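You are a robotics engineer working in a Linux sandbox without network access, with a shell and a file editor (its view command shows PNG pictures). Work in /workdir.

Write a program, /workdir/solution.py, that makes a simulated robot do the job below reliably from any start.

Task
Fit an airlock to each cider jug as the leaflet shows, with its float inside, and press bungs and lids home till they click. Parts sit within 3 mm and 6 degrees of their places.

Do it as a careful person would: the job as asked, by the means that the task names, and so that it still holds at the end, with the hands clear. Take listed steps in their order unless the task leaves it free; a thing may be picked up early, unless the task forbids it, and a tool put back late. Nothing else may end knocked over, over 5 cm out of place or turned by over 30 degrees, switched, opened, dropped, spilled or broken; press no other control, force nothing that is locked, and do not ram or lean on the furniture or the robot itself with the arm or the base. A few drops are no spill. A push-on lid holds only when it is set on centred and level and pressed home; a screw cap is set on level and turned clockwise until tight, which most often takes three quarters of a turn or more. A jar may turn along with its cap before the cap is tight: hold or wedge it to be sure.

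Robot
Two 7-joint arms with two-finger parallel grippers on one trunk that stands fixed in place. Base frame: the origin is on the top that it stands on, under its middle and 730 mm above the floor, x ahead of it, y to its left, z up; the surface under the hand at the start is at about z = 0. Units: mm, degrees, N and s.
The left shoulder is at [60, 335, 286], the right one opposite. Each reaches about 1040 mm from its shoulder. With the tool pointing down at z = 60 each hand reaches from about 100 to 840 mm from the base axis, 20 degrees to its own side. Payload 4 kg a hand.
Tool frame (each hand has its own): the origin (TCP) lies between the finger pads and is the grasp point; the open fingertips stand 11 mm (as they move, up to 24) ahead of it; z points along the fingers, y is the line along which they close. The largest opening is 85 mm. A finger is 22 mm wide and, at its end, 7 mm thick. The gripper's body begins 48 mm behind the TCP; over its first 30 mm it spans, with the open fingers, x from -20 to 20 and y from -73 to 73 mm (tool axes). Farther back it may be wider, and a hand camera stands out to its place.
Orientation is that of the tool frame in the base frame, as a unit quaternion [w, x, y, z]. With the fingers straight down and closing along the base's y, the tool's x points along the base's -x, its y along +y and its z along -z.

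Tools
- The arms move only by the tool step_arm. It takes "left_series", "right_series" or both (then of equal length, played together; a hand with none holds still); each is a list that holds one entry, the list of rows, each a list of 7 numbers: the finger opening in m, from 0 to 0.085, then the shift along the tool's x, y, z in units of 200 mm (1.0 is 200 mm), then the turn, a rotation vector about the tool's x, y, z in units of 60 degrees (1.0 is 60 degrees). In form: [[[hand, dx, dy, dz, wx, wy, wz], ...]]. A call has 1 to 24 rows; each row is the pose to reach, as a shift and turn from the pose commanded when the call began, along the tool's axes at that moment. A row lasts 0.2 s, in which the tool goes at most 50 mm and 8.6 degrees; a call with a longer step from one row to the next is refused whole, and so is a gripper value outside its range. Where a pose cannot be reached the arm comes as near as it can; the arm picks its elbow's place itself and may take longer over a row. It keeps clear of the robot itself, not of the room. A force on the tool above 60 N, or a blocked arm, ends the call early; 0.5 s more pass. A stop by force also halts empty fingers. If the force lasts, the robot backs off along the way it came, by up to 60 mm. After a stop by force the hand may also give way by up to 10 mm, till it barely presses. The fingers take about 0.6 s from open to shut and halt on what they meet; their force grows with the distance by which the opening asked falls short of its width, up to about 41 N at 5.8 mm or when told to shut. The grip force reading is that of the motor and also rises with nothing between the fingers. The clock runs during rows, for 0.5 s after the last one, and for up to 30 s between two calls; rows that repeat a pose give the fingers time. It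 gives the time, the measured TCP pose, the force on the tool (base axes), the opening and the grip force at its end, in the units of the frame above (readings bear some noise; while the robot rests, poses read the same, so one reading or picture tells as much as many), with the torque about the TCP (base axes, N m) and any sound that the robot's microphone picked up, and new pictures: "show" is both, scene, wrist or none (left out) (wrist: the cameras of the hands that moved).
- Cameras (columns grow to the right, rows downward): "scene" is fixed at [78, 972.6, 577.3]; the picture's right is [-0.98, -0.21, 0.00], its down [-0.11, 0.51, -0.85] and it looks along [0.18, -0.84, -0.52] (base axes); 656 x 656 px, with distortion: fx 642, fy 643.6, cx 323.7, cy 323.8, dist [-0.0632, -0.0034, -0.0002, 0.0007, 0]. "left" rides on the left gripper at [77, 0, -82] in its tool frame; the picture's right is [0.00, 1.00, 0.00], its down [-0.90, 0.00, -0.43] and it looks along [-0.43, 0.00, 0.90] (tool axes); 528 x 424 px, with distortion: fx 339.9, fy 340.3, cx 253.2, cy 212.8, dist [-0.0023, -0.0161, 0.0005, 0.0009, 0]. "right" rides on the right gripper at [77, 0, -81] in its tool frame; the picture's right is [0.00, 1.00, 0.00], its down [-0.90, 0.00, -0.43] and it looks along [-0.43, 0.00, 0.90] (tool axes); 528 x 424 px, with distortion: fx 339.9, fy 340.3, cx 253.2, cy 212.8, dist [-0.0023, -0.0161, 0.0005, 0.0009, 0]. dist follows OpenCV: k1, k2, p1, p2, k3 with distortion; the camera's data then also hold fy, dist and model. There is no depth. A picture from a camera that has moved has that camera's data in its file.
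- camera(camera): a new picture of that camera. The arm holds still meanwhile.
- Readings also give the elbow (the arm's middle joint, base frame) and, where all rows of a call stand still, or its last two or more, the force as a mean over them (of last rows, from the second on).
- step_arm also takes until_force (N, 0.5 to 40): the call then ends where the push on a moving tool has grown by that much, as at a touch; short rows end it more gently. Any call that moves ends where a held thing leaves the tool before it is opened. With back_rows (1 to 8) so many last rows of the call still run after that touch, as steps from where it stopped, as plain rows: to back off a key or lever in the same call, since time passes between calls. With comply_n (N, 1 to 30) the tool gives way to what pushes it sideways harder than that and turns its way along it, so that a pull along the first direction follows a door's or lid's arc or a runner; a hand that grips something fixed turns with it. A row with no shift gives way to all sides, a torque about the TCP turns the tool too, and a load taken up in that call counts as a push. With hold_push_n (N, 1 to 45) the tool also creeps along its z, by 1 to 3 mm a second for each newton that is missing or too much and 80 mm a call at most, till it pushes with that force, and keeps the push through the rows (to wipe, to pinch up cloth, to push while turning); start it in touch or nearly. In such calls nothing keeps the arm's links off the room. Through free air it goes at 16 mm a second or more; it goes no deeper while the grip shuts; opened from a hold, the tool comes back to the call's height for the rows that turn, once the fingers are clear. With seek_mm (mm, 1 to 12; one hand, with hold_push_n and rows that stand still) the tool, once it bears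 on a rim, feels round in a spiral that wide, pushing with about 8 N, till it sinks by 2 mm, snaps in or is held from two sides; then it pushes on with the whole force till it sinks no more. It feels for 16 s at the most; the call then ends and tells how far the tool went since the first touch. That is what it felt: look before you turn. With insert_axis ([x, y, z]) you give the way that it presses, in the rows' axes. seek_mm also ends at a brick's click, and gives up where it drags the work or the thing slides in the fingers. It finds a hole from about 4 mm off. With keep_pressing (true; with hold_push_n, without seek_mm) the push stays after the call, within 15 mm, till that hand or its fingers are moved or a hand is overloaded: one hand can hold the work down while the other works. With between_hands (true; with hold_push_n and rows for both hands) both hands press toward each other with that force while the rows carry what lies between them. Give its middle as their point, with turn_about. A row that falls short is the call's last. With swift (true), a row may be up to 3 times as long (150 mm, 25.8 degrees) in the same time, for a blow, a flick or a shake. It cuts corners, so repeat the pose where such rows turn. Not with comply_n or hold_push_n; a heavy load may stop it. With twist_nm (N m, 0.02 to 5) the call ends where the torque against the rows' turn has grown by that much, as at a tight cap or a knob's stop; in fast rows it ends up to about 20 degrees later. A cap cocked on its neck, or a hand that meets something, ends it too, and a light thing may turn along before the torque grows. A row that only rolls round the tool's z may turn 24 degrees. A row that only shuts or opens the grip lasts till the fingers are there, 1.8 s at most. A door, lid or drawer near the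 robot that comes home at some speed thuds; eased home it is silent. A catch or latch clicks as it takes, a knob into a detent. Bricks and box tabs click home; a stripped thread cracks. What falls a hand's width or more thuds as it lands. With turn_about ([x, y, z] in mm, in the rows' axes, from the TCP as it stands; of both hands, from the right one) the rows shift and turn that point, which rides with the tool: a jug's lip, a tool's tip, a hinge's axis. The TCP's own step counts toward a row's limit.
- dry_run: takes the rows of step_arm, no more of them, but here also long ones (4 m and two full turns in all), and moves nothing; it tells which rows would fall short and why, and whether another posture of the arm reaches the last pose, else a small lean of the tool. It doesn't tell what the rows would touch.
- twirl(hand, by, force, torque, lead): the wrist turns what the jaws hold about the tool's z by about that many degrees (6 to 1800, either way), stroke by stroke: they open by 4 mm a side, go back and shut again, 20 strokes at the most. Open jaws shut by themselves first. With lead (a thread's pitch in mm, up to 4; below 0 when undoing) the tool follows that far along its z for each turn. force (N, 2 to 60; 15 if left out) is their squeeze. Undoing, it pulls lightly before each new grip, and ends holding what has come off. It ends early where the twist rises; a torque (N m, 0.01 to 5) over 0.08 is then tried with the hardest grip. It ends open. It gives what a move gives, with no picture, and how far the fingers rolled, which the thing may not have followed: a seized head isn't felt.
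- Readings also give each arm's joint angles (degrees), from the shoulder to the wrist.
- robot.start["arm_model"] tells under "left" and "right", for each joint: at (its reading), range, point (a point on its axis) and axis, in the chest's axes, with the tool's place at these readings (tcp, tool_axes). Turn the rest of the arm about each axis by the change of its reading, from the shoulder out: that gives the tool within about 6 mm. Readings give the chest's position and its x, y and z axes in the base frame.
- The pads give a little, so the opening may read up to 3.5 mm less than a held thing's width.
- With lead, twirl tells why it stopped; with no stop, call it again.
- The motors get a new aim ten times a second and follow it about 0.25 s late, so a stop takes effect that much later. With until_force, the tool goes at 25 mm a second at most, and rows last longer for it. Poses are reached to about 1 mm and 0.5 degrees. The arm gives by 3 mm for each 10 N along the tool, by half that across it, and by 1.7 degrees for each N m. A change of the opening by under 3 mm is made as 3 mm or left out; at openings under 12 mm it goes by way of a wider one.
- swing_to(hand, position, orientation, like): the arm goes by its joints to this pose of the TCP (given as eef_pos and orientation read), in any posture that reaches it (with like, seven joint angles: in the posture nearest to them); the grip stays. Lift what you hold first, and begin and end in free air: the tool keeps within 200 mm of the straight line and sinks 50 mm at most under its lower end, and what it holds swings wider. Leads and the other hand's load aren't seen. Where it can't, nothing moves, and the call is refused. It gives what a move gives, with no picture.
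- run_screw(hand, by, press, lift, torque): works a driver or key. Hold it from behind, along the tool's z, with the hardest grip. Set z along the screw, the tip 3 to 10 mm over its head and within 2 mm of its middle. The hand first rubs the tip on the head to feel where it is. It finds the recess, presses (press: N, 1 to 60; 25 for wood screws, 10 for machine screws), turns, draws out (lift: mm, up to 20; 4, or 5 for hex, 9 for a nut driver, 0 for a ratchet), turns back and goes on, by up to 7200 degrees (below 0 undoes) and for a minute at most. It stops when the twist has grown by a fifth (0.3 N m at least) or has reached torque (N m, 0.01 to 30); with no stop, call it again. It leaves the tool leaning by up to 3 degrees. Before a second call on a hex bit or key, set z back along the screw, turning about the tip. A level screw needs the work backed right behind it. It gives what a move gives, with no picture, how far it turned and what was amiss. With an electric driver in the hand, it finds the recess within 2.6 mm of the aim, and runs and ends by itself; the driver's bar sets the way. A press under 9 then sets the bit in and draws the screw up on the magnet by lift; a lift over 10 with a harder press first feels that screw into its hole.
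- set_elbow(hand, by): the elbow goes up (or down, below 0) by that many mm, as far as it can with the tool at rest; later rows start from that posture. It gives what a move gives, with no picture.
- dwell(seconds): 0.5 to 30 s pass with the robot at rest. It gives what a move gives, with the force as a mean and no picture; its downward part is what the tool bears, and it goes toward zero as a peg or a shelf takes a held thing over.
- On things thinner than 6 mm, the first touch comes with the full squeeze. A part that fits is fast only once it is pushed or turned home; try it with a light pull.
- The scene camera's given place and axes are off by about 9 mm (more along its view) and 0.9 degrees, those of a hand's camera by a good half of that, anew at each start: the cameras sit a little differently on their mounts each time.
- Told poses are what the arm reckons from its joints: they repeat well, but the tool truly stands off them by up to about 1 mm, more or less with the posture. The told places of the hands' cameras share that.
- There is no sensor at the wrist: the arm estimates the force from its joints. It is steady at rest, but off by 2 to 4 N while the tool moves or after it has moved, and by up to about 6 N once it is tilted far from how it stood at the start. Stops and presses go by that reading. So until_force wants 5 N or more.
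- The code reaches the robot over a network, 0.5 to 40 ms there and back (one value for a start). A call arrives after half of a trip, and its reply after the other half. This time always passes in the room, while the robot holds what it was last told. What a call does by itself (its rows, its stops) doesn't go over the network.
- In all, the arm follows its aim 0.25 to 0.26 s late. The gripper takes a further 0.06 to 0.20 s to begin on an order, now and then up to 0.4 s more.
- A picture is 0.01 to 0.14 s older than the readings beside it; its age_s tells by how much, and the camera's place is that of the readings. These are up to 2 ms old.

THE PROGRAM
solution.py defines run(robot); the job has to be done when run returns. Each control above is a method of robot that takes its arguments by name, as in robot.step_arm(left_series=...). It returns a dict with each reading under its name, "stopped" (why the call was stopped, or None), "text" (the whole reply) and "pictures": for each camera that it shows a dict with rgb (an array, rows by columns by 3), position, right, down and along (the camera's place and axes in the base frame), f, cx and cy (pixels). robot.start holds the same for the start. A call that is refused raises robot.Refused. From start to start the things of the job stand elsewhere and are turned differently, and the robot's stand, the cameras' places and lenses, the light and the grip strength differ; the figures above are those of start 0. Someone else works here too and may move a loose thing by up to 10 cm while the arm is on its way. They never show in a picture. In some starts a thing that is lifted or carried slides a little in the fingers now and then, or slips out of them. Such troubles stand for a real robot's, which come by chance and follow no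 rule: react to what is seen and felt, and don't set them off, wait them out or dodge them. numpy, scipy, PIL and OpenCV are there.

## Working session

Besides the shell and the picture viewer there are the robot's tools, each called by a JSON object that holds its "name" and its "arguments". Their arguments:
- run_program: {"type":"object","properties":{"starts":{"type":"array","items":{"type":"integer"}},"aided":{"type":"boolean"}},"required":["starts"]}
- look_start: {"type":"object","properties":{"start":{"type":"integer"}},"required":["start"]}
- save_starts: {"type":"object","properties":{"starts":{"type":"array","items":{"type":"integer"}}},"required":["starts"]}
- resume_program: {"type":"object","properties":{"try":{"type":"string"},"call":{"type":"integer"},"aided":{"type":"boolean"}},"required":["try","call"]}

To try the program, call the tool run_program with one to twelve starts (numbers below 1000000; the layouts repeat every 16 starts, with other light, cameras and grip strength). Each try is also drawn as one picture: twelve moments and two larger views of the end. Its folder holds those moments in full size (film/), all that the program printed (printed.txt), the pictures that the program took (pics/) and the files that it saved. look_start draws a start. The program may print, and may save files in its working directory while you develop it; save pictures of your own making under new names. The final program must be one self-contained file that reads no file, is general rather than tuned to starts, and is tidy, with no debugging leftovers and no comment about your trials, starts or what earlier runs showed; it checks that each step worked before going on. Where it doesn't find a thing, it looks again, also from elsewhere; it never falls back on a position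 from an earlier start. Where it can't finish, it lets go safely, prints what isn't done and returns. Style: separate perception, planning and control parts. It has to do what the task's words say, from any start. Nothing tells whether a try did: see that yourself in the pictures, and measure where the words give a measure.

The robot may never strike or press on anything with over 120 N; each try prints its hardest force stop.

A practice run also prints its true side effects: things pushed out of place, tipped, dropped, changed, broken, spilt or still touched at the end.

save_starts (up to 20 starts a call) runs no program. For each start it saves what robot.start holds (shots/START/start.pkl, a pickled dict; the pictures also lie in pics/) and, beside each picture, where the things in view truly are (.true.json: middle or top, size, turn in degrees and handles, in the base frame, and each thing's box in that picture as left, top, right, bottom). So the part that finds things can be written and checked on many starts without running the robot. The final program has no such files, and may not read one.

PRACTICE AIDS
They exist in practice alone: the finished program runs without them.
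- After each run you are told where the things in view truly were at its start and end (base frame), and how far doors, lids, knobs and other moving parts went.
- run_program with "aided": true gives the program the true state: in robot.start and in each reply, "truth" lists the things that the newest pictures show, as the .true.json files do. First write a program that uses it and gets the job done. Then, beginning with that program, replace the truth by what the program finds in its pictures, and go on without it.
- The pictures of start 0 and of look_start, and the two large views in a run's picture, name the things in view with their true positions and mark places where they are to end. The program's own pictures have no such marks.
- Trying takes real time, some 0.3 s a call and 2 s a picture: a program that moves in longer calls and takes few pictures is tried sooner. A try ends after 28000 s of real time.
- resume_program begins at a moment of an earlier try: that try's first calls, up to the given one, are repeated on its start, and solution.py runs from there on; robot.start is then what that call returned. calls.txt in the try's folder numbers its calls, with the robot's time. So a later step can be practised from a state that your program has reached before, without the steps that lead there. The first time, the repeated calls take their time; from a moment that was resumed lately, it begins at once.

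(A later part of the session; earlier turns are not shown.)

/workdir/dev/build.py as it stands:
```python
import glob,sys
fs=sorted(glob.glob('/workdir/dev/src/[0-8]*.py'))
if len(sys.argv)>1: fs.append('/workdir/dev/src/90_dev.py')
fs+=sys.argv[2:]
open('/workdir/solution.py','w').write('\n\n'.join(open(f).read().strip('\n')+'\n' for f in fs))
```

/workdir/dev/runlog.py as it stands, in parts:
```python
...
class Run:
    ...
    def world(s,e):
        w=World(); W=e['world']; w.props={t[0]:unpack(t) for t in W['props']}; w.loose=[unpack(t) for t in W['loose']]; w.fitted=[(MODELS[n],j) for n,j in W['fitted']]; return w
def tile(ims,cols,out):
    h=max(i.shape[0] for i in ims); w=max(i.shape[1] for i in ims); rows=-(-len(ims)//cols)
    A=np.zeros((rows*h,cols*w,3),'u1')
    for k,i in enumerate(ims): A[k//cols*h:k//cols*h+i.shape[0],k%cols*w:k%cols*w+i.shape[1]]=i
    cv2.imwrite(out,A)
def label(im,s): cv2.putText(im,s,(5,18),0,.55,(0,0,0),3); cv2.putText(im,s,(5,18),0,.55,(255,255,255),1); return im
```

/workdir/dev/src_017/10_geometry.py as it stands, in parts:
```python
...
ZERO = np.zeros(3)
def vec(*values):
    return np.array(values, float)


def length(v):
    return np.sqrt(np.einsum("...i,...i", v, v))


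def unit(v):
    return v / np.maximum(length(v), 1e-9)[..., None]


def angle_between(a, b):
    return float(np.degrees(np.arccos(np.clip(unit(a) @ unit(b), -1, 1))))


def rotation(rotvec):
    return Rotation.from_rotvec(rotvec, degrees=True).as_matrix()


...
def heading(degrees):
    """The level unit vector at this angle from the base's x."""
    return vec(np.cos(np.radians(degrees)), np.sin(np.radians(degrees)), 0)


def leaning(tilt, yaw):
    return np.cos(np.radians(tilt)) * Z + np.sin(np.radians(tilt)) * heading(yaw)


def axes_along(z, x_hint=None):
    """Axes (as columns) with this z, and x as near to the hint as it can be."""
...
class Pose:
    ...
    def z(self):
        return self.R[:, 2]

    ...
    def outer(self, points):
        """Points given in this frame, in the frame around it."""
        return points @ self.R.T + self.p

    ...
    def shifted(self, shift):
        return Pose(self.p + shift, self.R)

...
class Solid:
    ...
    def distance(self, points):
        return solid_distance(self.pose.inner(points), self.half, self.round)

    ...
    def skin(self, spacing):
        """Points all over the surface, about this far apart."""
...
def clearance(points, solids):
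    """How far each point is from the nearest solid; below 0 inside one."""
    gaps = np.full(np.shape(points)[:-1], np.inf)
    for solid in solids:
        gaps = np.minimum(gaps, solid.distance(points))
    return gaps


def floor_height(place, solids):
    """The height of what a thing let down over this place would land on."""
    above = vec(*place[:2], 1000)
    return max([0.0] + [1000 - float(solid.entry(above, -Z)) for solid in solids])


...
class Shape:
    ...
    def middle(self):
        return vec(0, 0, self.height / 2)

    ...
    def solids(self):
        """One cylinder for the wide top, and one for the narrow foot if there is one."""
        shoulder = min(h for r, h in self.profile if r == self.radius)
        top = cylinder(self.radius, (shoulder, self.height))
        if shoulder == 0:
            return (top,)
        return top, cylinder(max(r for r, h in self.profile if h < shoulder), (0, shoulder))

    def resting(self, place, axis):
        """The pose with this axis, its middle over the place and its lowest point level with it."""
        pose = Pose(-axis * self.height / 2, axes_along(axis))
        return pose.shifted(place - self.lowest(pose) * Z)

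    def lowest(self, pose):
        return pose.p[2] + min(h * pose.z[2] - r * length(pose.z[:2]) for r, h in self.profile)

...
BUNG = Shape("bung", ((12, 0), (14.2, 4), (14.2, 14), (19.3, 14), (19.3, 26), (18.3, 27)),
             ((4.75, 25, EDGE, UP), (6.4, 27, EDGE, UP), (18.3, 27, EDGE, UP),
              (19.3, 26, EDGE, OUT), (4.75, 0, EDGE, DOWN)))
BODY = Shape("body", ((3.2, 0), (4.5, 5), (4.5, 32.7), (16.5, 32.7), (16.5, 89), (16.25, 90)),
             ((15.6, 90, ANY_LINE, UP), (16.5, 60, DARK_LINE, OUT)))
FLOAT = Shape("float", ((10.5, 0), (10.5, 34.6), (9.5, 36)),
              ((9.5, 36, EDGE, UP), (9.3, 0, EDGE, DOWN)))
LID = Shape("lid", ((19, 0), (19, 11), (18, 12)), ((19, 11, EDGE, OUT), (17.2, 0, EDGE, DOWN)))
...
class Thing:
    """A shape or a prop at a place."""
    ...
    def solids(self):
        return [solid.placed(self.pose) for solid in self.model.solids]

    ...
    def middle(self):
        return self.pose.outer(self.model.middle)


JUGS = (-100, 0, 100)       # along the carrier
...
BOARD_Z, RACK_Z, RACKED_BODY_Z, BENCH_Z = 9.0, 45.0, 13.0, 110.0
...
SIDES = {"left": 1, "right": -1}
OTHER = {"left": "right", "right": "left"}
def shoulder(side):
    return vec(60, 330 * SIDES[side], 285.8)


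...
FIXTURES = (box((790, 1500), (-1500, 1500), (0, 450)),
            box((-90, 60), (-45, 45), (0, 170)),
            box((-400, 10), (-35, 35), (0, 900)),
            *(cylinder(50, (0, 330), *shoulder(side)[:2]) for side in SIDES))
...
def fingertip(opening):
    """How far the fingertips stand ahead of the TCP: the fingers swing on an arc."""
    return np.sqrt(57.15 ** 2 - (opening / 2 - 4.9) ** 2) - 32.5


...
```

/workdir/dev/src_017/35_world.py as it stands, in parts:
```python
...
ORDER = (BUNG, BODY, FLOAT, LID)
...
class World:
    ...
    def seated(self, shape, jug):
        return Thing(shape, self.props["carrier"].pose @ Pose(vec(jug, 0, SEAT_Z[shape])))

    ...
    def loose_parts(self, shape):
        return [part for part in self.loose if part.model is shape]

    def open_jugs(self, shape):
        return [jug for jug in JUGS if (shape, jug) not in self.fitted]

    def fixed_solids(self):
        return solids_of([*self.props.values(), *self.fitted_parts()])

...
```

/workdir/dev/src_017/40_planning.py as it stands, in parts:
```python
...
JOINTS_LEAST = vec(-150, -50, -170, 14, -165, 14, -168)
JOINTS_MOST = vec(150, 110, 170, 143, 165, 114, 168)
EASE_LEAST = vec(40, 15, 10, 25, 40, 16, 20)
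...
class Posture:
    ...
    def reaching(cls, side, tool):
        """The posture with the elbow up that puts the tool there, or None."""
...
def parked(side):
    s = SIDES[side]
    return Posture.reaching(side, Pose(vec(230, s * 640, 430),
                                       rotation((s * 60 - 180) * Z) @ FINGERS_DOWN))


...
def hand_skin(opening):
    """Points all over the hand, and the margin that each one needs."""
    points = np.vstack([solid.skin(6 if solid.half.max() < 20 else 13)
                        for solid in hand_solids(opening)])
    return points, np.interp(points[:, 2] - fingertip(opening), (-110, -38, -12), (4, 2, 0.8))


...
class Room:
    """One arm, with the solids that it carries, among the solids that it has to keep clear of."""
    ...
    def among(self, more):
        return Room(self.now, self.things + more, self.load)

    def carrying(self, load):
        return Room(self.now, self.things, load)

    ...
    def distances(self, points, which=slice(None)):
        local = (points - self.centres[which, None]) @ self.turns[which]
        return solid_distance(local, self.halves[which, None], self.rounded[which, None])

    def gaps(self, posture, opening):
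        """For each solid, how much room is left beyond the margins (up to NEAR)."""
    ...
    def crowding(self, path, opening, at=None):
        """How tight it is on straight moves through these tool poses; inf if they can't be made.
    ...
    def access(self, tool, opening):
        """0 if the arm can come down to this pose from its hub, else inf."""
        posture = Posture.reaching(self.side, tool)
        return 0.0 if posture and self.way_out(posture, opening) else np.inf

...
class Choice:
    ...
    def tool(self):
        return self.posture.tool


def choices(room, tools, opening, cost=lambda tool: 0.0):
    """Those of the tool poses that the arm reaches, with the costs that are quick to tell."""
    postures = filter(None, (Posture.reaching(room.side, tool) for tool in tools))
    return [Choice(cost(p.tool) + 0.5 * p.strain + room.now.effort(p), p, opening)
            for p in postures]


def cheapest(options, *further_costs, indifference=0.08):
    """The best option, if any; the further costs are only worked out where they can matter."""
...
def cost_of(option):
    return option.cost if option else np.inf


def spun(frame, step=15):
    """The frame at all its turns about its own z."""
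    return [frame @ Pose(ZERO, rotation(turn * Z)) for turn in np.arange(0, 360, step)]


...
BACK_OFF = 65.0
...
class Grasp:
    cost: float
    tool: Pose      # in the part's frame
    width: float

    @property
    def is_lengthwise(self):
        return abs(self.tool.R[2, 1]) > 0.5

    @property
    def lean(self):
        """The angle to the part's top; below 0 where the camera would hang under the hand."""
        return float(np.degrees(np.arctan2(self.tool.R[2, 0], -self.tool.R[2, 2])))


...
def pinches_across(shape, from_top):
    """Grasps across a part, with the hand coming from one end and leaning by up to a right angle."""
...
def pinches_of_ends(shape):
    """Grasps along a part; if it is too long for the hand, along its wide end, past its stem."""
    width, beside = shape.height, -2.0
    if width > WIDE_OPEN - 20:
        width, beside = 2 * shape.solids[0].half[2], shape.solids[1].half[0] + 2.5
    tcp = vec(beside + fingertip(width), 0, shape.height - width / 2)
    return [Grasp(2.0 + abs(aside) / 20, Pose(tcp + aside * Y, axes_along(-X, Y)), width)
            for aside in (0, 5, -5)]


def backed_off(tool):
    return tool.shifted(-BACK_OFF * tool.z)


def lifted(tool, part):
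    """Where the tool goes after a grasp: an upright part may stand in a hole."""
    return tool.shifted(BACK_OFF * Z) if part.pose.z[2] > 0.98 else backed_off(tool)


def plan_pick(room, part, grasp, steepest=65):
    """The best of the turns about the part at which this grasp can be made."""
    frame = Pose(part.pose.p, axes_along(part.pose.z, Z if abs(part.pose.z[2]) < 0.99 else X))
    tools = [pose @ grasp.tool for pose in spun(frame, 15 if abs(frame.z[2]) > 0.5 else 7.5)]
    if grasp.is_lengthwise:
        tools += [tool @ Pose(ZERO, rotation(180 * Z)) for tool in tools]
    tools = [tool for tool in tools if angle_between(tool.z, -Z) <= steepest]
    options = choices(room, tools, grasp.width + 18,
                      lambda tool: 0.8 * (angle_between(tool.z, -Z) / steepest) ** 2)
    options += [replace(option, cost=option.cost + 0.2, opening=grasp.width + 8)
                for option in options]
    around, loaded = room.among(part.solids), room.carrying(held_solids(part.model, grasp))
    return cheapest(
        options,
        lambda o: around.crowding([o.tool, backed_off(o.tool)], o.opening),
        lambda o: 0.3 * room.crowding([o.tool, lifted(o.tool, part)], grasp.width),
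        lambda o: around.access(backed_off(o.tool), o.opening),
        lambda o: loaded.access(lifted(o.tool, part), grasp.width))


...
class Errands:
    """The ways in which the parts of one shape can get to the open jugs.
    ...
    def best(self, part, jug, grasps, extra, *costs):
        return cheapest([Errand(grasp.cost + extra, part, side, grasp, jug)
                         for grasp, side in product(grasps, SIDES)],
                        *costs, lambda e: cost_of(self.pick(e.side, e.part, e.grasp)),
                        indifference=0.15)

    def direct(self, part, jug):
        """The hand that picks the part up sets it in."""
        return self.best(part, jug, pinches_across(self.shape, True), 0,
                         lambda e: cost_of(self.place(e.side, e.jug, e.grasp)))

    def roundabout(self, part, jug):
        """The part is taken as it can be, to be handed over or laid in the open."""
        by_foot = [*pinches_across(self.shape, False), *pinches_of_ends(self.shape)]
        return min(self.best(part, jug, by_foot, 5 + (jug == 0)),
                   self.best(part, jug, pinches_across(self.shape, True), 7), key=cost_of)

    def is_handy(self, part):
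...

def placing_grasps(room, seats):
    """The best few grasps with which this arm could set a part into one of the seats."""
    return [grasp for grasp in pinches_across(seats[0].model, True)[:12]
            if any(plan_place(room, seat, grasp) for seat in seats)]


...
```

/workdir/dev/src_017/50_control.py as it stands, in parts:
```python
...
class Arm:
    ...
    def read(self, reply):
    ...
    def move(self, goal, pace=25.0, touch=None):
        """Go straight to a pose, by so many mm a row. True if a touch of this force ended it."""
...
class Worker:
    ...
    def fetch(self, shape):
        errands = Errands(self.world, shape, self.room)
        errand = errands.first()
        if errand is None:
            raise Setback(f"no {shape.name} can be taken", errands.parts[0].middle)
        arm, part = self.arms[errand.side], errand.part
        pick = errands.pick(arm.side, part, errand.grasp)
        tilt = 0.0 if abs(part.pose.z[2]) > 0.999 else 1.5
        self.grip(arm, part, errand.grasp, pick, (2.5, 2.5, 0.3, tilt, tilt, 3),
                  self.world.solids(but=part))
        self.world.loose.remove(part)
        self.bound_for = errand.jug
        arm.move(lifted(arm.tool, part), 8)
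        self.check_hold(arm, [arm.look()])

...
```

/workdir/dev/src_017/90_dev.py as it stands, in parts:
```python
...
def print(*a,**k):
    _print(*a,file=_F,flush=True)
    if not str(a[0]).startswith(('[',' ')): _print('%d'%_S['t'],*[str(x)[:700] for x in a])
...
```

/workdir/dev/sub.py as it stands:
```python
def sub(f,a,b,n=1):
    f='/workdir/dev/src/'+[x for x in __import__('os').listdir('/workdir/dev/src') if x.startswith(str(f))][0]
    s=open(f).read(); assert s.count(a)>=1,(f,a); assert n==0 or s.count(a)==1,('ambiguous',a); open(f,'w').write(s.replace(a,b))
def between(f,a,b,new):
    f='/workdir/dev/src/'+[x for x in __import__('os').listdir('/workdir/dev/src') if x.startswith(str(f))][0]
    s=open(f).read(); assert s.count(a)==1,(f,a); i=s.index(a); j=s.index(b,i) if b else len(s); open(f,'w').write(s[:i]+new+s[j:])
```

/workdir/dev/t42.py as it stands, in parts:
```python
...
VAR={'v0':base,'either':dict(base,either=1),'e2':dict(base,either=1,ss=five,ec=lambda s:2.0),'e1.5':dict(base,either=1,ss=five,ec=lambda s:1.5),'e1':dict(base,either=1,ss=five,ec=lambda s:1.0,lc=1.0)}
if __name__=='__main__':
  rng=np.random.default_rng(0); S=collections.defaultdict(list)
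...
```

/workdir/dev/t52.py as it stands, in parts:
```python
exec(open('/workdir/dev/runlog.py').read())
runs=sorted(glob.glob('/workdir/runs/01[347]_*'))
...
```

```bash
cd /workdir && awk '/^\[(6[5-9]|7[0-9])[0-9]\./{p=1} /^\[8[1-9][0-9]\./{p=0} p' runs/017_start64/log.txt | grep -v "update props\|^      " | cut -c1-215; echo; awk '/^\[(48|49|5[0-9])[0-9]\./{p=1} /^\[7[5-9][0-9]\./{p=0} p' runs/017_start72/log.txt | grep -v "update props\|^      " | cut -c1-215
```

```text
[653.8 #317 v68]    refit  float [267.9 180.1 191.9] t0.1 s0.67 err [-0.1  0.1  0.9] tilt 0 moved [-1.1 -0.2  0.9] col 0.93
[653.8 #317 v68]    tube 0.10
[653.8 #317 v68] ERRAND float [207.6 426.9  27. ] t0 left jug -100 cost 0.78 lean -20 tilt 20 open+18 [-32.  30.   0. 136.   1.  35.   1.]
[664.0 #322 v69]    refit  float [207.3 426.4  27.1] t0.0 s0.72 err [-0.7 -0.6  0.1] tilt 0 moved [-0.3 -0.5  0.1] col 0.87
[672.6 #327 v70]    inhand s0.66 d [ 0.7 -0.1  0. ] turn 0.2 tilt 0.1 err [-0.2  0.6  0.2] tilt 0 w 20.8 18.0
[676.2 #329 v70]    heard thud f [0.  1.3 1.9]
[676.2 #329 v70]    stopped stopped (left hand): the held thing left the tool; the commanded pose is now the measured one [275.3 380.8 220.5] f [0.  1.3 1.9] w 14.8 0.0
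Setback: the left arm was stopped: stopped (left hand): the held thing left the tool; the commanded pose is now the measured one.
[678.7 #332 v70] LOOK AROUND [275.3 380.8 220.5]
[694.5 #341 v74] INSPECT float [279.  370.6  10.5] t90.0 s0.74 err [-0.   0.6  0.5] tilt 89
[710.7 #350 v78] ERRAND float [278.8 370.5  10.5] t89 left jug -100 cost 7.89 lean 0 tilt 22 open+18 [-36.  36.   0. 138. -40.  27. -11.]
[724.8 #354 v79]    refit  float [278.9 370.9  10.5] t89.5 s0.63 err [-0.1  0.9  0.5] tilt 89 moved [0.1 0.4 0. ] col 0.81
[733.9 #359 v80]    inhand s0.58 d [-0.7  0.  -0.1] turn 0.0 tilt 89.1 err [ 0.4 -0.2  0.2] tilt 89 w 36.0 18.9
[733.9 #359 v80] SET_DOWN
[750.8 #364 v80]    stopped stopped in row 12 (left hand): the held thing left the tool; the commanded pose is now the measured one [ 510.1 -119.9   39.5] f [2.1 3.5 2.1] w 32.0 0.1
Setback: the left arm didn't get there: stopped in row 12 (left hand): the held thing left the tool; the commanded pose is now the measured one.
[753.4 #367 v80] LOOK AROUND [ 510.1 -119.9   39.5]
[776.7 #379 v84] INSPECT float [ 509.3 -259.9   10.5] t90.0 s0.83 err [0.3 0.1 0.5] tilt 89

[482.8 #223 v47]    refit  body [276.4 255.8 178.7] t0.4 s0.77 err [-0.6 -0.2  0.7] tilt 0 moved [0.2 0.1 0.7] col 0.88
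[482.8 #223 v47] ERRAND body [438.9 539.2  45. ] t0 left jug -100 cost 0.22 lean 0 tilt 0 open+18 [-29.  33.   0. 107.   0.  40.  89.]
[490.8 #227 v48]    refit  body [438.7 539.6  45. ] t0.0 s0.82 err [-0.3  0.6  0. ] tilt 0 moved [-0.2  0.3  0. ] col 0.93
[499.7 #232 v49]    inhand s0.72 d [ 0.3 -0.1  0. ] turn 0.5 tilt 0.5 err [0.  0.9 0.4] tilt 0 w 32.9 18.9
[505.9 #235 v49]    heard thud f [ 0.1  0.2 -0.4]
[505.9 #235 v49]    stopped stopped (left hand): the held thing left the tool; the commanded pose is now the measured one [348.7 250.5 314.7] f [ 0.1  0.2 -0.4] w 29.2 0.0
Setback: the left arm was stopped: stopped (left hand): the held thing left the tool; the commanded pose is now the measured one.
[508.4 #238 v49] LOOK AROUND [348.7 250.5 314.7]
[523.9 #248 v53] INSPECT body [503.5 182.5  16.5] t90.0 s0.85 err [-0.5  0.5 -0.5] tilt 90
[553.3 #256 v57] ERRAND body [503.6 182.4  16.5] t89 right jug -100 cost 3.02 lean 90 tilt 22 open+18 [  57.   55.    0.   77.   30.   39. -168.]
[581.6 #264 v58]    refit  body [504.2 183.7  16.5] t90.2 s0.70 err [ 0.2  1.7 -0.5] tilt 90 moved [ 0.6  1.3 -0. ] col 0.93
[590.5 #269 v59]    inhand s0.61 d [ 0.  -0.1  0. ] turn 0.3 tilt 90.4 err [0.7 2.  0.2] tilt 90 w 31.8 18.4
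[597.0 #271 v59]    heard thud f [ 0.7 -2.9 -2.8]
[597.0 #271 v59]    stopped stopped (right hand): the held thing left the tool; the commanded pose is now the measured one [451.5 154.3 368. ] f [ 0.7 -2.9 -2.8] w 27.8 0.1
Setback: the right arm was stopped: stopped (right hand): the held thing left the tool; the commanded pose is now the measured one.
[599.5 #274 v59] LOOK AROUND [451.5 154.3 368. ]
[616.5 #283 v63] INSPECT body [361.7 386.1  16.5] t90.0 s0.77 err [ 0.7  1.1 -0.5] tilt 90
[651.4 #295 v67] ERRAND body [361.2 385.6  16.5] t90 left jug -100 cost 1.32 lean 45 tilt 45 open+18 [ 20.  54.   0. 100.  26.  68.  26.]
[666.2 #300 v68]    refit  body [361.  386.2  17. ] t89.2 s0.68 err [-0.   1.2  0. ] tilt 90 moved [-0.2  0.6  0.5] col 0.93
[673.6 #304 v68]    stopped stopped in row 8 (left hand): the held thing left the tool; the commanded pose is now the measured one [403.3 320.1  68.7] f [ 1.5 -0.7 -2.2] w 28.9 0.0
Setback: the left arm didn't get there: stopped in row 8 (left hand): the held thing left the tool; the commanded pose is now the measured one.
[676.2 #307 v68] LOOK AROUND [403.3 320.1  68.7]
[695.9 #318 v72] INSPECT body [352.9 342.   16.5] t90.0 s0.81 err [-0.1  0.   0.5] tilt 90
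[710.8 #326 v76] ERRAND body [353.2 342.1  16.5] t90 left jug -100 cost 2.61 lean 75 tilt 26 open+18 [  6.  45.   0. 106.   4.  56.  62.]
[721.2 #329 v77]    refit  body [353.1 342.5  16.5] t90.1 s0.69 err [0.1 0.5 0.5] tilt 90 moved [-0.2  0.4 -0. ] col 0.93
[730.3 #334 v78]    inhand s0.60 d [-0.  -0.1  0.3] turn 0.3 tilt 90.2 err [0.1 0.8 1.1] tilt 90 w 32.9 23.4
[749.6 #341 v80]    inhand s0.69 d [-0.1  0.   0.2] turn 0.2 tilt 0.2 err [-0.1 -0.1 -0.3] tilt 0 w 32.9 23.3
[749.6 #341 v80]    refit  bung [272.9 155.4 151.9] t0.4 s0.61 err [-0.1 -0.6 -0.1] tilt 0 moved [-0.1 -0.3  0.4] col 0.79
[749.6 #341 v80]    seat [272.9 155.3 133.4] vs nominal [-0.1 -0.4  0.4]
```

```bash
cd /workdir && cat > dev/t53.py <<'EOF'
# Monte Carlo of dropped parts: python t53.py seed n [only-failed-file]
exec(open('/workdir/dev/runlog.py').read())
RUNS=['017_start64','014_start49','017_start66','017_start67','014_start52','017_start69','017_start70','017_start71','017_start72','014_start57','017_start74','014_start59','017_start76','014_start61','014_start62','017_start79']
import functools
@functools.cache
def base(n):
    R=Run(n); return R.events[1]['world']
def scene(seed):
    rng=np.random.default_rng(seed); n=RUNS[rng.integers(16)]; w=Run.world(None,dict(world=base(n)))
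    shape=ORDER[rng.choice(4,p=[.2,.3,.35,.15])]; k=ORDER.index(shape); done=list(rng.permutation(JUGS))[:rng.integers(3)]
    w.fitted=[(s,j) for s in ORDER[:k] for j in JUGS]+[(shape,int(j)) for j in done]
    own=w.loose_parts(shape); src=own[rng.integers(len(own))].middle
    w.loose=[p for p in w.loose if ORDER.index(p.model)>k]
    S=w.solids()+list(FIXTURES); dst=w.seated(shape,w.open_jugs(shape)[0]).pose.p
    tilt={BUNG:rng.choice([0,63,63,180]),BODY:90,FLOAT:90,LID:rng.choice([0,180])}[shape]
    while True:
        f=rng.uniform(0,1)**1.5; p=(src+(dst-src)*f+rng.normal(0,55,3))*vec(1,1,0); yaw=rng.uniform(0,360)
        fl=floor_height(p,w.fixed_solids())
        if fl>46: continue
        def at(p,yaw): return Thing(shape,shape.resting(p+fl*Z,leaning(tilt,yaw)),.8,True)
        def free(t): return clearance(np.vstack([s.skin(5) for s in t.solids]),[s for s in S if (s.pose.p+s.half)[2]>fl+1 or s.pose.z[2]<.99]).min()>0
        if not free(at(p,yaw)): continue
        if tilt==90:
            d=heading(yaw+90); go=rng.exponential(70)
            while go>0 and floor_height(p+2*d,w.fixed_solids())==fl:
                if free(at(p+2*d,yaw)): p=p+2*d
                elif free(at(p+d,yaw+4)): p,yaw=p+d,yaw+4; d=heading(yaw+90)
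                elif free(at(p+d,yaw-4)): p,yaw=p+d,yaw-4; d=heading(yaw+90)
                else: break
                go-=2
        if p[0]>90: break
    part=at(p,yaw); w.loose.append(part); return n,w,part
def room_for(w): return lambda side,part: Room(parked(side),w.solids(part)+parked(OTHER[side]).solids(85))
if __name__=='__main__':
    seeds=eval(sys.argv[1]); bad=[]; tot={}
    for seed in seeds:
        n,w,part=scene(seed); t0=time.time(); E=Errands(w,part.model,room_for(w))
        e=E.roundabout(part,E.jugs[0]); tot.setdefault(part.model.name,[0,0])[1]+=1
        if not e:
            tot[part.model.name][0]+=1; bad.append(seed)
            near=sorted((round(clearance(part.middle,t.solids).item()),t.model.name) for t in [*w.props.values(),*w.loose] if t is not part)[:2]
            print(seed,n[-2:],part.model.name,part.middle.round(),part.pose.z.round(1),near,'r',[round(length((part.middle-shoulder(s))[:2])) for s in SIDES],'%.0fs'%(time.time()-t0),flush=True)
    print(tot,bad)
EOF
export OMP_NUM_THREADS=1 OPENBLAS_NUM_THREADS=1; (timeout 570 python dev/t53.py 'range(0,100)' > /tmp/o0 2>&1 &  timeout 570 python dev/t53.py 'range(100,200)' > /tmp/o1 2>&1; wait); cat /tmp/o0 /tmp/o1
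```

```text
4 59 float [205. 395.  11.] [ 0.9 -0.4  0. ] [(49, 'carrier'), (55, 'rack')] r [158, 739] 6s
5 74 float [224. 311.  11.] [ 0.8 -0.5  0. ] [(21, 'carrier'), (128, 'rack')] r [165, 662] 8s
23 64 float [199. 307.  11.] [ 0. -1.  0.] [(12, 'carrier'), (90, 'rack')] r [141, 652] 7s
41 74 float [121. 326.  11.] [-0.  1.  0.] [(125, 'carrier'), (148, 'rack')] r [61, 659] 4s
61 70 float [240. 267.  11.] [ 0. -1.  0.] [(11, 'carrier'), (173, 'rack')] r [191, 624] 9s
66 79 float [175. 425.  11.] [ 0.9 -0.4  0. ] [(15, 'rack'), (41, 'carrier')] r [149, 764] 5s
96 61 float [285. 429.  11.] [ 1. -0.  0.] [(11, 'rack'), (44, 'carrier')] r [246, 792] 5s
99 79 float [343. 249.  11.] [-0.1  1.   0. ] [(12, 'carrier'), (73, 'leaflet')] r [294, 645] 8s
{'body': [0, 25], 'lid': [0, 18], 'float': [8, 41], 'bung': [0, 16]} [4, 5, 23, 41, 61, 66, 96, 99]
131 71 float [ 170. -153.   11.] [-0.7 -0.7  0. ] [(20, 'carrier'), (156, 'board')] r [495, 208] 8s
133 72 float [208. 390.  11.] [-0.8 -0.6  0. ] [(20, 'carrier'), (51, 'rack')] r [160, 735] 6s
184 69 float [189. 484.  19.] [-0. -1.  0.] [(10, 'rack'), (89, 'carrier')] r [200, 824] 3s
190 52 bung [144. 202.  17.] [ 0.9 -0.   0.5] [(24, 'carrier'), (212, 'board')] r [153, 538] 5s
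198 70 float [375. 291.  11.] [-0.7  0.7  0. ] [(20, 'carrier'), (101, 'leaflet')] r [317, 696] 7s
{'float': [4, 44], 'body': [0, 22], 'lid': [0, 13], 'bung': [1, 21]} [131, 133, 184, 190, 198]
```

```bash
cd /workdir && cat > /tmp/b.py <<'EOF'
__name__='x'
exec(open('/workdir/dev/t53.py').read())
JOINTS_MOST[3]=144
seeds=[4,5,23,41,61,66,96,99,131,133,184,198,-1][int(sys.argv[1])::2]
for seed in seeds:
    if seed>=0: n,w,part=scene(seed)
    else: R=Run('017_start69'); w=R.world([e for e in R.events if e['kind']=='update'][-1]); part=w.loose_parts(FLOAT)[0]
    rng=np.random.default_rng(0); res={}
    rooms={s:room_for(w)(s,part) for s in SIDES}; a=part.pose.z
    for it in range(30000):
        z=-leaning(np.degrees(np.arccos(rng.uniform(.25,1))),rng.uniform(0,360)); kind=rng.integers(2); skew=rng.choice([0,0,12,12,24])
        if kind==0:   # lengthwise
            y=unit(a-z*(a@z))*rng.choice([-1,1]); 
            if abs(a@z)>np.sin(np.radians(max(skew,1))): z=unit(z-a*(a@z)); y=a*rng.choice([-1,1])
            R_=np.stack([np.cross(y,z),y,z],1)
            if skew: R_=R_@rotation(rng.uniform(-skew,skew)*Z)
            width=36; px=rng.uniform(-9,9); pz=fingertip(width)-rng.uniform(-1,6)
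        else:
            y=unit(np.cross(a,z))*rng.choice([-1,1]); R_=np.stack([np.cross(y,z),y,z],1)
            if skew: R_=rotation(rng.uniform(-skew,skew)*Z)@R_
            width=21; px=rng.uniform(-6,6); pz=fingertip(width)-rng.uniform(2,7)
        c=part.middle+(a*rng.uniform(-13,13) if kind else 0)
        t=Pose(c-R_@vec(px,0,pz),R_)
        for side in SIDES:
            p=Posture.reaching(side,t)
            if not p: continue
            op=width+6+skew*.4
            g=rooms[side].gaps(p,op).min()
            key=('len','acr')[kind]+str(skew)
            if g>0 and rooms[side].crowding([t,backed_off(t)],op)<np.inf and not rooms[side].access(backed_off(t),op):
                res.setdefault(key,[]).append((round(g,1),side[0],round(angle_between(z,-Z)),round(px),round(fingertip(width)-pz)))
    print(seed,{k:(len(v),str(max(v)).replace('np.float64','')) for k,v in sorted(res.items())},flush=True)
EOF
export OMP_NUM_THREADS=1 OPENBLAS_NUM_THREADS=1; (timeout 570 python /tmp/b.py 0 > /tmp/o0 2>&1 &  timeout 570 python /tmp/b.py 1 > /tmp/o1 2>&1; wait); cat /tmp/o0 /tmp/o1
```

```text
4 {}
23 {}
61 {}
96 {'len12': (1, "((0.3), 'l', 12, -3, 3)"), 'len24': (1, "((0.4), 'l', 21, -7, 2)")}
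131 {}
184 {'len0': (11, "((2.1), 'l', 12, 9, 3)"), 'len12': (26, "((3.6), 'l', 15, 8, 6)"), 'len24': (29, "((7.9), 'l', 13, 8, 0)")}
-1 {'len0': (15, "((2.2), 'l', 13, 8, 1)"), 'len12': (50, "((6.1), 'l', 15, 4, -1)"), 'len24': (22, "((5.3), 'l', 20, 9, 0)")}
5 {}
41 {}
66 {'len0': (7, "((1.4), 'l', 44, -1, 0)"), 'len12': (23, "((3.7), 'l', 41, 7, 4)"), 'len24': (12, "((3.3), 'l', 44, 7, -1)")}
99 {'len12': (3, "((1.3), 'l', 29, 5, -1)")}
133 {}
198 {'acr12': (6, "((1.1), 'r', 29, 3, 2)"), 'acr24': (1, "((1.5), 'r', 40, -5, 2)")}
```

```bash
cd /workdir && cat > /tmp/e6.py <<'EOF'
exec(open('/workdir/dev/sub.py').read())
sub(40,'JOINTS_MOST = vec(150, 110, 170, 143,','JOINTS_MOST = vec(150, 110, 170, 143.5,')
between(40,'def lifted(tool, part):','def plan_pick','''def skin_of(part):
    return np.vstack([solid.skin(6) for solid in part.solids])


def lifted(tool, part, room):
    """Where the tool goes after a grasp. An upright part goes straight up, as it may stand in
    a hole, but drifts away from anything tall that it stands against."""
    if part.pose.z[2] < 0.98:
        return backed_off(tool)
    skin = skin_of(part) + BACK_OFF * Z
    drifts = [ZERO, *(10 * heading(yaw) for yaw in range(0, 360, 45))]
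    drift = max(drifts, key=lambda drift: min(room.distances(skin + drift).min(), 6))
    return tool.shifted(BACK_OFF * Z + drift)


''')
sub(40,'room.crowding([o.tool, lifted(o.tool, part)], grasp.width),','room.crowding([o.tool, lifted(o.tool, part, room)], grasp.width),')
sub(40,'loaded.access(lifted(o.tool, part), grasp.width))','loaded.access(lifted(o.tool, part, room), grasp.width))')
sub(50,'arm.move(lifted(arm.tool, part), 8)','arm.move(lifted(arm.tool, part, self.room(arm.side).carrying([])), 8)')
sub(40,'''def placing_grasps(room, seats):''','''def plan_stroke(room, part, shift):
    """Where the shut fingertips begin that push a part along its floor by this shift."""
    way, tips = unit(shift), hand_skin(0)[0]
    behind = part.middle + way * ((skin_of(part) - part.middle) @ way).min()
    tools = []
    for tilt, yaw in [(0, 0), *product((15, 30, 45, 60), range(0, 360, 30))]:
        for frame in spun(Pose(ZERO, axes_along(-leaning(tilt, yaw))), 30):
            hand = frame.outer(tips) - fingertip(0) * frame.z
            low = hand[hand[:, 2] < hand[:, 2].min() + 22]
            place = vec(*behind[:2], part.model.lowest(part.pose) + 3 - low[:, 2].min())
            tools.append(frame.shifted(place - fingertip(0) * frame.z - ((low @ way).max() + 4) * way))
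    around = room.among(part.solids)
    return cheapest(
        choices(room, tools, 0.0, lambda tool: (tool.z[2] + 1) + max(0.0, -tool.z @ way)),
        lambda o: around.crowding([o.tool, backed_off(o.tool)], 0.0),
        lambda o: room.crowding([o.tool, o.tool.shifted(shift), backed_off(o.tool.shifted(shift))], 0.0),
        lambda o: around.access(backed_off(o.tool), 0.0), indifference=0.5)


def plan_nudge(rooms, part):
    """A push that gets a part which no hand can take to where one can: its start and its shift."""
    skin, floor = skin_of(part), part.model.lowest(part.pose)
    walls = [solid for solid in (*FIXTURES, *rooms[0].things)
             if solid.skin(50)[:, 2].max() > floor + 2]
    grasps = [*pinches_across(part.model, True)[:3], *pinches_of_ends(part.model)[:1]]
    snug = min(clearance(skin, walls).min(), 0) - 1

    def is_free(shift):
        return (floor_height(part.middle + shift, rooms[0].things) > floor - BOARD_Z - 2 and all(
            clearance(skin + share * shift, walls).min() > snug for share in np.linspace(0, 1, 9)))

    def cost(shift):
        moved = Thing(part.model, part.pose.shifted(shift))
        slant = abs(2 * unit(shift) @ part.pose.z * np.cross(unit(shift), part.pose.z)[2])
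        return slant + length(shift) / 100 + min(cost_of(plan_pick(room, moved, grasp))
                                                 for room, grasp in product(rooms, grasps))

    along = np.degrees(np.arctan2(part.pose.z[1], part.pose.z[0]))
    shifts = filter(is_free, (far * heading(along + yaw) for far, yaw
                              in product((40, 80, 130), np.arange(0, 360, 22.5))))
    for value, shift in sorted(((cost(shift), shift) for shift in shifts), key=lambda pair: pair[0]):
        start = min((plan_stroke(room, part, shift) for room in rooms), key=cost_of)
        if start and value < np.inf:
            return start, shift
    return None


def placing_grasps(room, seats):''')
EOF
python /tmp/e6.py; cat > dev/t54.py <<'EOF'
__name__='x'
exec(open('/workdir/dev/t53.py').read())
for seed in eval(sys.argv[1]):
    if seed>=0: n,w,part=scene(seed)
    else: R=Run({-1:'017_start69',-2:'017_start71'}[seed]); w=R.world([e for e in R.events if e['kind']=='update'][-1]); part=w.loose_parts(FLOAT)[0]
    E=Errands(w,part.model,room_for(w)); t0=time.time(); e=E.roundabout(part,E.jugs[0])
    if e: print(seed,'grasp',e.side,round(e.cost,2)); continue
    r=plan_nudge([room_for(w)(s,part) for s in SIDES],part)
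    print(seed,part.middle.round(),part.pose.z.round(1),r and (r[0].posture.side,'cost %.1f'%r[0].cost,'z',r[0].tool.z.round(1),'shift',r[1].round()),'%.0fs'%(time.time()-t0),flush=True)
EOF
export OMP_NUM_THREADS=1 OPENBLAS_NUM_THREADS=1; (timeout 570 python dev/t54.py '[-1,-2,4,5,23,41,61]' > /tmp/o0 2>&1 &  timeout 570 python dev/t54.py '[66,96,99,131,133,184,190,198]' > /tmp/o1 2>&1; wait); cat /tmp/o0 /tmp/o1
```

```text
-1 [238. 432.  11.] [-1.   0.3  0. ] ('left', 'cost 0.9', 'z', array([-0.7,  0. , -0.7]), 'shift', array([-40.,  -4.,   0.])) 7s
-2 grasp left 8.4
4 [205. 395.  11.] [ 0.9 -0.4  0. ] ('left', 'cost 2.6', 'z', array([-0. , -0.7, -0.7]), 'shift', array([-75., -27.,   0.])) 16s
5 [224. 311.  11.] [ 0.8 -0.5  0. ] None 27s
23 [199. 307.  11.] [ 0. -1.  0.] None 23s
41 [121. 326.  11.] [-0.  1.  0.] None 17s
61 [240. 267.  11.] [ 0. -1.  0.] None 37s
66 [175. 425.  11.] [ 0.9 -0.4  0. ] ('left', 'cost 3.4', 'z', array([-0. , -0.5, -0.9]), 'shift', array([-40.,  -1.,   0.])) 8s
96 [285. 429.  11.] [ 1. -0.  0.] None 18s
99 [343. 249.  11.] [-0.1  1.   0. ] None 37s
131 [ 170. -153.   11.] [-0.7 -0.7  0. ] None 46s
133 [208. 390.  11.] [-0.8 -0.6  0. ] None 30s
184 [189. 484.  19.] [-0. -1.  0.] ('left', 'cost 1.4', 'z', array([ 0.8, -0.4, -0.5]), 'shift', array([ 4., 80.,  0.])) 12s
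190 [144. 202.  17.] [ 0.9 -0.   0.5] None 41s
198 [375. 291.  11.] [-0.7  0.7  0. ] None 38s
```

```bash
cd /workdir && cat > /tmp/b.py <<'EOF'
__name__='x'
exec(open('/workdir/dev/t53.py').read())
from collections import Counter
ims=[]
for seed in [5,23,41,61,96,99,131,133,190,198]:
    n,w,part=scene(seed)
    im=np.full((300,300,3),255,'u1'); c=part.middle; S=w.solids(part)+list(FIXTURES)
    xs=np.arange(-150,150.)
    P=np.stack([*np.meshgrid(c[0]-xs,c[1]-xs,indexing='ij'),np.full((300,300),1000.)],-1)
    H=np.zeros((300,300))
    for s in S:
        for z in np.arange(2,330,6.):
            P[...,2]=z
            if s.distance(vec(c[0],c[1],z))<220: H=np.where(s.distance(P)<0,np.maximum(H,z),H)
    im=cv2.applyColorMap(np.clip(H,0,255).astype('u1'),cv2.COLORMAP_VIRIDIS)
    P[...,2]=c[2]; im[clearance(P,part.solids)<0]=255
    ims.append(label(im,'%d (%d,%d)'%(seed,c[0],c[1])))
tile(ims,5,'/tmp/a.png')
EOF
export OMP_NUM_THREADS=1 OPENBLAS_NUM_THREADS=1; python /tmp/b.py
```

```text
(no output)
```

View /tmp/a.png

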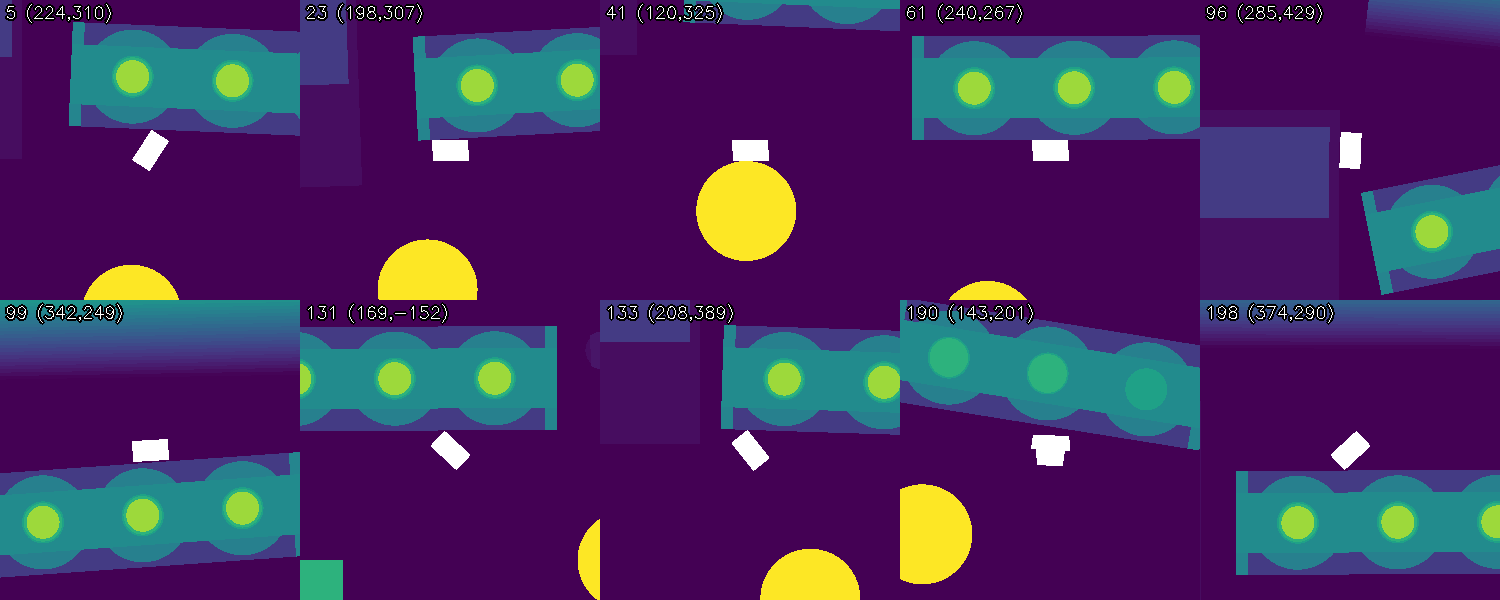

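```bash
cd /workdir && cat > /tmp/b.py <<'EOF'
__name__='x'
exec(open('/workdir/dev/t53.py').read())
for seed in [5,23,61,96,99,131,133,190,198][int(sys.argv[1])::2]:
    n,w,part=scene(seed); rooms=[room_for(w)(s,part) for s in SIDES]; rng=np.random.default_rng(0)
    # any collision-free pose whose fingertip is within reach of the part?
    found={}
    for it in range(14000):
        z=-leaning(np.degrees(np.arccos(rng.uniform(.2,1))),rng.uniform(0,360)); Rm=axes_along(z)@rotation(rng.uniform(0,360)*Z); op=rng.choice([0,85])
        sk=hand_skin(op)[0]@Rm.T; tip=Rm@vec(0,op/2+3.5*(op>0),fingertip(op)); 
        c=part.middle+(rng.uniform(-18,18)*part.pose.z+rng.uniform(-8,8)*np.cross(Z,part.pose.z))*vec(1,1,0)
        p=c-tip; p[2]=part.model.lowest(part.pose)+rng.uniform(2,14)-sk[:,2].min(); t=Pose(p,Rm)
        if clearance(t.outer(hand_skin(op)[0]),part.solids).min()>-2: continue
        for r in rooms:
            q=Posture.reaching(r.side,t)
            if q and (g:=r.gaps(q,op).min())>0:
                acc=r.crowding([t,backed_off(t)],op)<np.inf and not r.access(backed_off(t),op)
                found.setdefault((r.side[0],int(op),bool(acc)),[]).append((round(float(g),1),tuple(z.round(1).tolist())))
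    print(seed,{k:(len(v),max(v)) for k,v in sorted(found.items())},flush=True)
EOF
export OMP_NUM_THREADS=1 OPENBLAS_NUM_THREADS=1; (timeout 570 python /tmp/b.py 0 > /tmp/o0 2>&1 &  timeout 570 python /tmp/b.py 1 > /tmp/o1 2>&1; wait); cat /tmp/o0 /tmp/o1
```

```text
5 {('l', 0, False): (1, (1.2, (0.3, 0.7, -0.6))), ('l', 0, True): (6, (3.1, (0.2, 0.8, -0.6))), ('l', 85, False): (1, (0.5, (0.3, 0.8, -0.5))), ('r', 0, False): (13, (5.5, (0.4, 0.6, -0.7))), ('r', 85, False): (3, (1.4, (0.1, 0.3, -0.9)))}
61 {('l', 0, False): (5, (4.2, (0.4, 0.7, -0.6))), ('l', 0, True): (1, (2.9, (0.2, 0.6, -0.8))), ('r', 0, False): (20, (5.7, (0.4, 0.2, -0.9))), ('r', 0, True): (2, (1.4, (0.3, 0.3, -0.9))), ('r', 85, False): (3, (2.2, (0.4, 0.6, -0.7)))}
99 {('l', 0, False): (1, (2.2, (-0.5, -0.2, -0.9))), ('l', 0, True): (13, (5.6, (-0.4, -0.2, -0.9))), ('l', 85, False): (1, (1.5, (-0.5, -0.3, -0.8))), ('l', 85, True): (1, (1.3, (-0.4, -0.6, -0.7))), ('r', 0, False): (2, (1.0, (-0.5, 0.1, -0.9))), ('r', 0, True): (2, (3.3, (-0.4, 0.2, -0.9))), ('r', 85, False): (1, (0.6, (-0.3, -0.2, -0.9)))}
133 {('l', 0, False): (9, (8.0, (0.3, -0.8, -0.5))), ('l', 0, True): (83, (12.9, (0.3, -0.6, -0.8))), ('l', 85, False): (13, (9.0, (0.4, -0.8, -0.4))), ('l', 85, True): (28, (8.8, (0.2, -0.8, -0.6)))}
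198 {('l', 0, False): (15, (4.7, (-0.3, -0.6, -0.7))), ('l', 0, True): (141, (11.9, (-0.5, 0.2, -0.9))), ('l', 85, False): (4, (2.4, (-0.6, -0.3, -0.8))), ('l', 85, True): (47, (10.3, (-0.2, -0.3, -0.9))), ('r', 0, False): (16, (11.9, (-0.5, 0.2, -0.9))), ('r', 0, True): (32, (8.2, (-0.5, 0.3, -0.8))), ('r', 85, False): (5, (4.8, (-0.2, 0.2, -1.0))), ('r', 85, True): (9, (7.3, (-0.2, 0.4, -0.9)))}
23 {('l', 0, False): (1, (2.1, (0.3, 0.7, -0.7))), ('l', 85, False): (2, (4.2, (0.5, -0.7, -0.5))), ('r', 0, False): (1, (2.1, (0.3, 0.7, -0.7)))}
96 {('l', 0, False): (19, (8.2, (-0.4, 0.5, -0.7))), ('l', 0, True): (198, (12.5, (-0.4, 0.5, -0.8))), ('l', 85, False): (11, (3.6, (-0.5, 0.7, -0.5))), ('l', 85, True): (122, (11.1, (-0.0, 0.7, -0.7))), ('r', 0, False): (23, (9.2, (-0.4, 0.4, -0.8))), ('r', 0, True): (35, (12.5, (-0.4, 0.5, -0.8))), ('r', 85, False): (15, (9.8, (-0.1, 0.4, -0.9))), ('r', 85, True): (35, (11.1, (-0.0, 0.7, -0.7)))}
131 {('l', 0, False): (7, (10.8, (0.2, -0.1, -1.0))), ('l', 85, False): (10, (10.3, (0.1, 0.0, -1.0))), ('l', 85, True): (1, (1.8, (-0.0, 0.1, -1.0))), ('r', 0, False): (3, (3.5, (0.2, -0.2, -1.0))), ('r', 85, False): (2, (4.9, (0.9, 0.3, -0.3)))}
190 {('l', 0, False): (14, (10.9, (0.9, 0.0, -0.5))), ('l', 85, False): (4, (7.8, (0.9, 0.1, -0.4))), ('r', 0, False): (4, (3.5, (0.0, -0.1, -1.0))), ('r', 85, False): (3, (4.7, (-0.0, 0.3, -1.0)))}
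```

```bash
cd /workdir && cp dev/src/40_planning.py dev/nudge_variant.py && cat > /tmp/e7.py <<'EOF'
exec(open('/workdir/dev/sub.py').read())
between(40,'def plan_stroke(','def placing_grasps','')
sub(40,'''    width: float

    @property
    def is_lengthwise''','''    width: float
    skew: tuple = (0, 0, 0)     # a turn of the open hand, which the part follows as it closes

    @property
    def is_lengthwise''')
sub(40,'''def backed_off(tool):''','''@cache
def skew_pinches(shape):
    """Grasps for tight spots: the usual ones, a little to one side and askew."""
    random, found = np.random.default_rng(0), []
    across = [*pinches_across(shape, True), *pinches_across(shape, False)]
    for usual in (pinches_of_ends(shape), across) * 150:
        grasp = usual[random.integers(len(usual))]
        shift = random.uniform((-4, 0, -2), (4, 0, 0))
        skew = random.uniform(-1, 1, 3) * vec(12 * grasp.is_lengthwise, 0, 22)
        found.append(Grasp(length(skew) / 20 + length(shift) / 10, grasp.tool @ Pose(shift),
                           grasp.width, tuple(skew)))
    return found


def backed_off(tool):''')
sub(40,'''    tools = [pose @ grasp.tool for pose in spun(frame, 15 if abs(frame.z[2]) > 0.5 else 7.5)]
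    if grasp.is_lengthwise:
        tools += [tool @ Pose(ZERO, rotation(180 * Z)) for tool in tools]
''','''    hand = grasp.tool @ Pose(ZERO, rotation(grasp.skew))
    tools = [pose @ hand for pose in spun(frame, 15 if abs(frame.z[2]) > 0.5 else 7.5)]
''')
between(40,'''    tcp = vec(beside + fingertip(width), 0, shape.height - width / 2)''','''@cache
def skew_pinches''','''    tcp = vec(beside + fingertip(width), 0, shape.height - width / 2)
    return [Grasp(2.0 + abs(aside) / 20, Pose(tcp + aside * Y, axes_along(-X, way * Y)), width)
            for aside, way in product((0, 5, -5), (1, -1))]


''')
sub(40,'''        return min(self.best(part, jug, by_foot, 5 + (jug == 0)),
                   self.best(part, jug, pinches_across(self.shape, True), 7), key=cost_of)
''','''        usual = min(self.best(part, jug, by_foot, 5 + (jug == 0)),
                    self.best(part, jug, pinches_across(self.shape, True), 7), key=cost_of)
        return usual or self.best(part, jug, skew_pinches(self.shape), 15)
''')
sub(40,'''def skin_of(part):
    return np.vstack([solid.skin(6) for solid in part.solids])


''','')
sub(40,'skin = skin_of(part) + BACK_OFF * Z','skin = part.solids[0].skin(6) + BACK_OFF * Z')
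EOF
python /tmp/e7.py; cat > dev/t54.py <<'EOF'
__name__='x'
exec(open('/workdir/dev/t53.py').read())
for seed in eval(sys.argv[1]):
    if seed>=0: n,w,part=scene(seed)
    else: R=Run({-1:'017_start69',-2:'017_start71'}[seed]); w=R.world([e for e in R.events if e['kind']=='update'][-1]); part=w.loose_parts(FLOAT)[0]
    E=Errands(w,part.model,room_for(w)); t0=time.time(); e=E.direct(part,E.jugs[0]) or E.roundabout(part,E.jugs[0]); p=e and E.pick(e.side,part,e.grasp)
    print(seed,e and (e.side,'%.2f'%e.cost,'len' if e.grasp.is_lengthwise else 'lean %d'%e.grasp.lean,np.round(e.grasp.skew),'z',p.tool.z.round(1),'op+%d'%(p.opening-e.grasp.width)),'%.0fs'%(time.time()-t0),flush=True)
EOF
export OMP_NUM_THREADS=1 OPENBLAS_NUM_THREADS=1; (timeout 570 python dev/t54.py '[-1,-2,4,5,23,41,61]' > /tmp/o0 2>&1 &  timeout 570 python dev/t54.py '[66,96,99,131,133,184,190,198]' > /tmp/o1 2>&1; wait); cat /tmp/o0 /tmp/o1
```

```text
-1 ('left', '16.64', 'len', array([ -1.,   0., -12.]), 'z', array([-0.1, -0.4, -0.9]), 'op+18') 16s
-2 ('right', '1.53', 'lean -19', array([0, 0, 0]), 'z', array([-0.3, -0.1, -0.9]), 'op+18') 7s
4 None 15s
5 None 18s
23 None 19s
41 None 14s
61 None 22s
66 ('left', '17.91', 'len', array([ -7.,   0., -15.]), 'z', array([-0.1, -0.6, -0.8]), 'op+18') 17s
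96 ('left', '18.38', 'len', array([11., -0., 12.]), 'z', array([-0.2, -0.1, -1. ]), 'op+18') 20s
99 ('left', '18.80', 'len', array([-4.,  0., -1.]), 'z', array([-0.5,  0. , -0.9]), 'op+18') 29s
131 None 26s
133 None 23s
184 ('left', '17.07', 'len', array([-3., -0., -0.]), 'z', array([-0.3, -0. , -1. ]), 'op+18') 12s
190 None 21s
198 ('left', '17.27', 'lean -98', array([ -0.,  -0., -15.]), 'z', array([-0.3, -0.1, -1. ]), 'op+18') 27s
```

```bash
cd /workdir && export OMP_NUM_THREADS=1 OPENBLAS_NUM_THREADS=1; (timeout 570 python dev/t50.py '017_*' 0 > /tmp/o0 2>&1 &  timeout 570 python dev/t50.py '017_*' 1 > /tmp/o1 2>&1; wait); cat /tmp/o0 /tmp/o1 | grep -B4 "xx" | grep "xx\|start"; cat /tmp/o0 /tmp/o1 | grep -v start | awk '{print $1, gsub(/OK/,"")}' | sort | uniq -c; python dev/build.py dev; cp -r dev/src dev/src_018
```

```text
017_start72 L8 8s ca 0.75 ra 0.73 bo 0.77 be 0.64 le 0.79
  body  11s  | 0.84 OK0 | 0.78 OK0 | 0.62 OK0 | 0.34 xx [591 388 169] t0
017_start87 L7 8s ca 0.78 ra 0.69 bo 0.82 be 0.69 le 0.71
  body  12s  | 0.75 OK1 t89/90 | 0.75 OK1 t90/90 | 0.63 OK1 | 0.33 xx [424 149  17] t90
     12 body 3
     12 bung 3
     12 float 3
     12 lid 3
```

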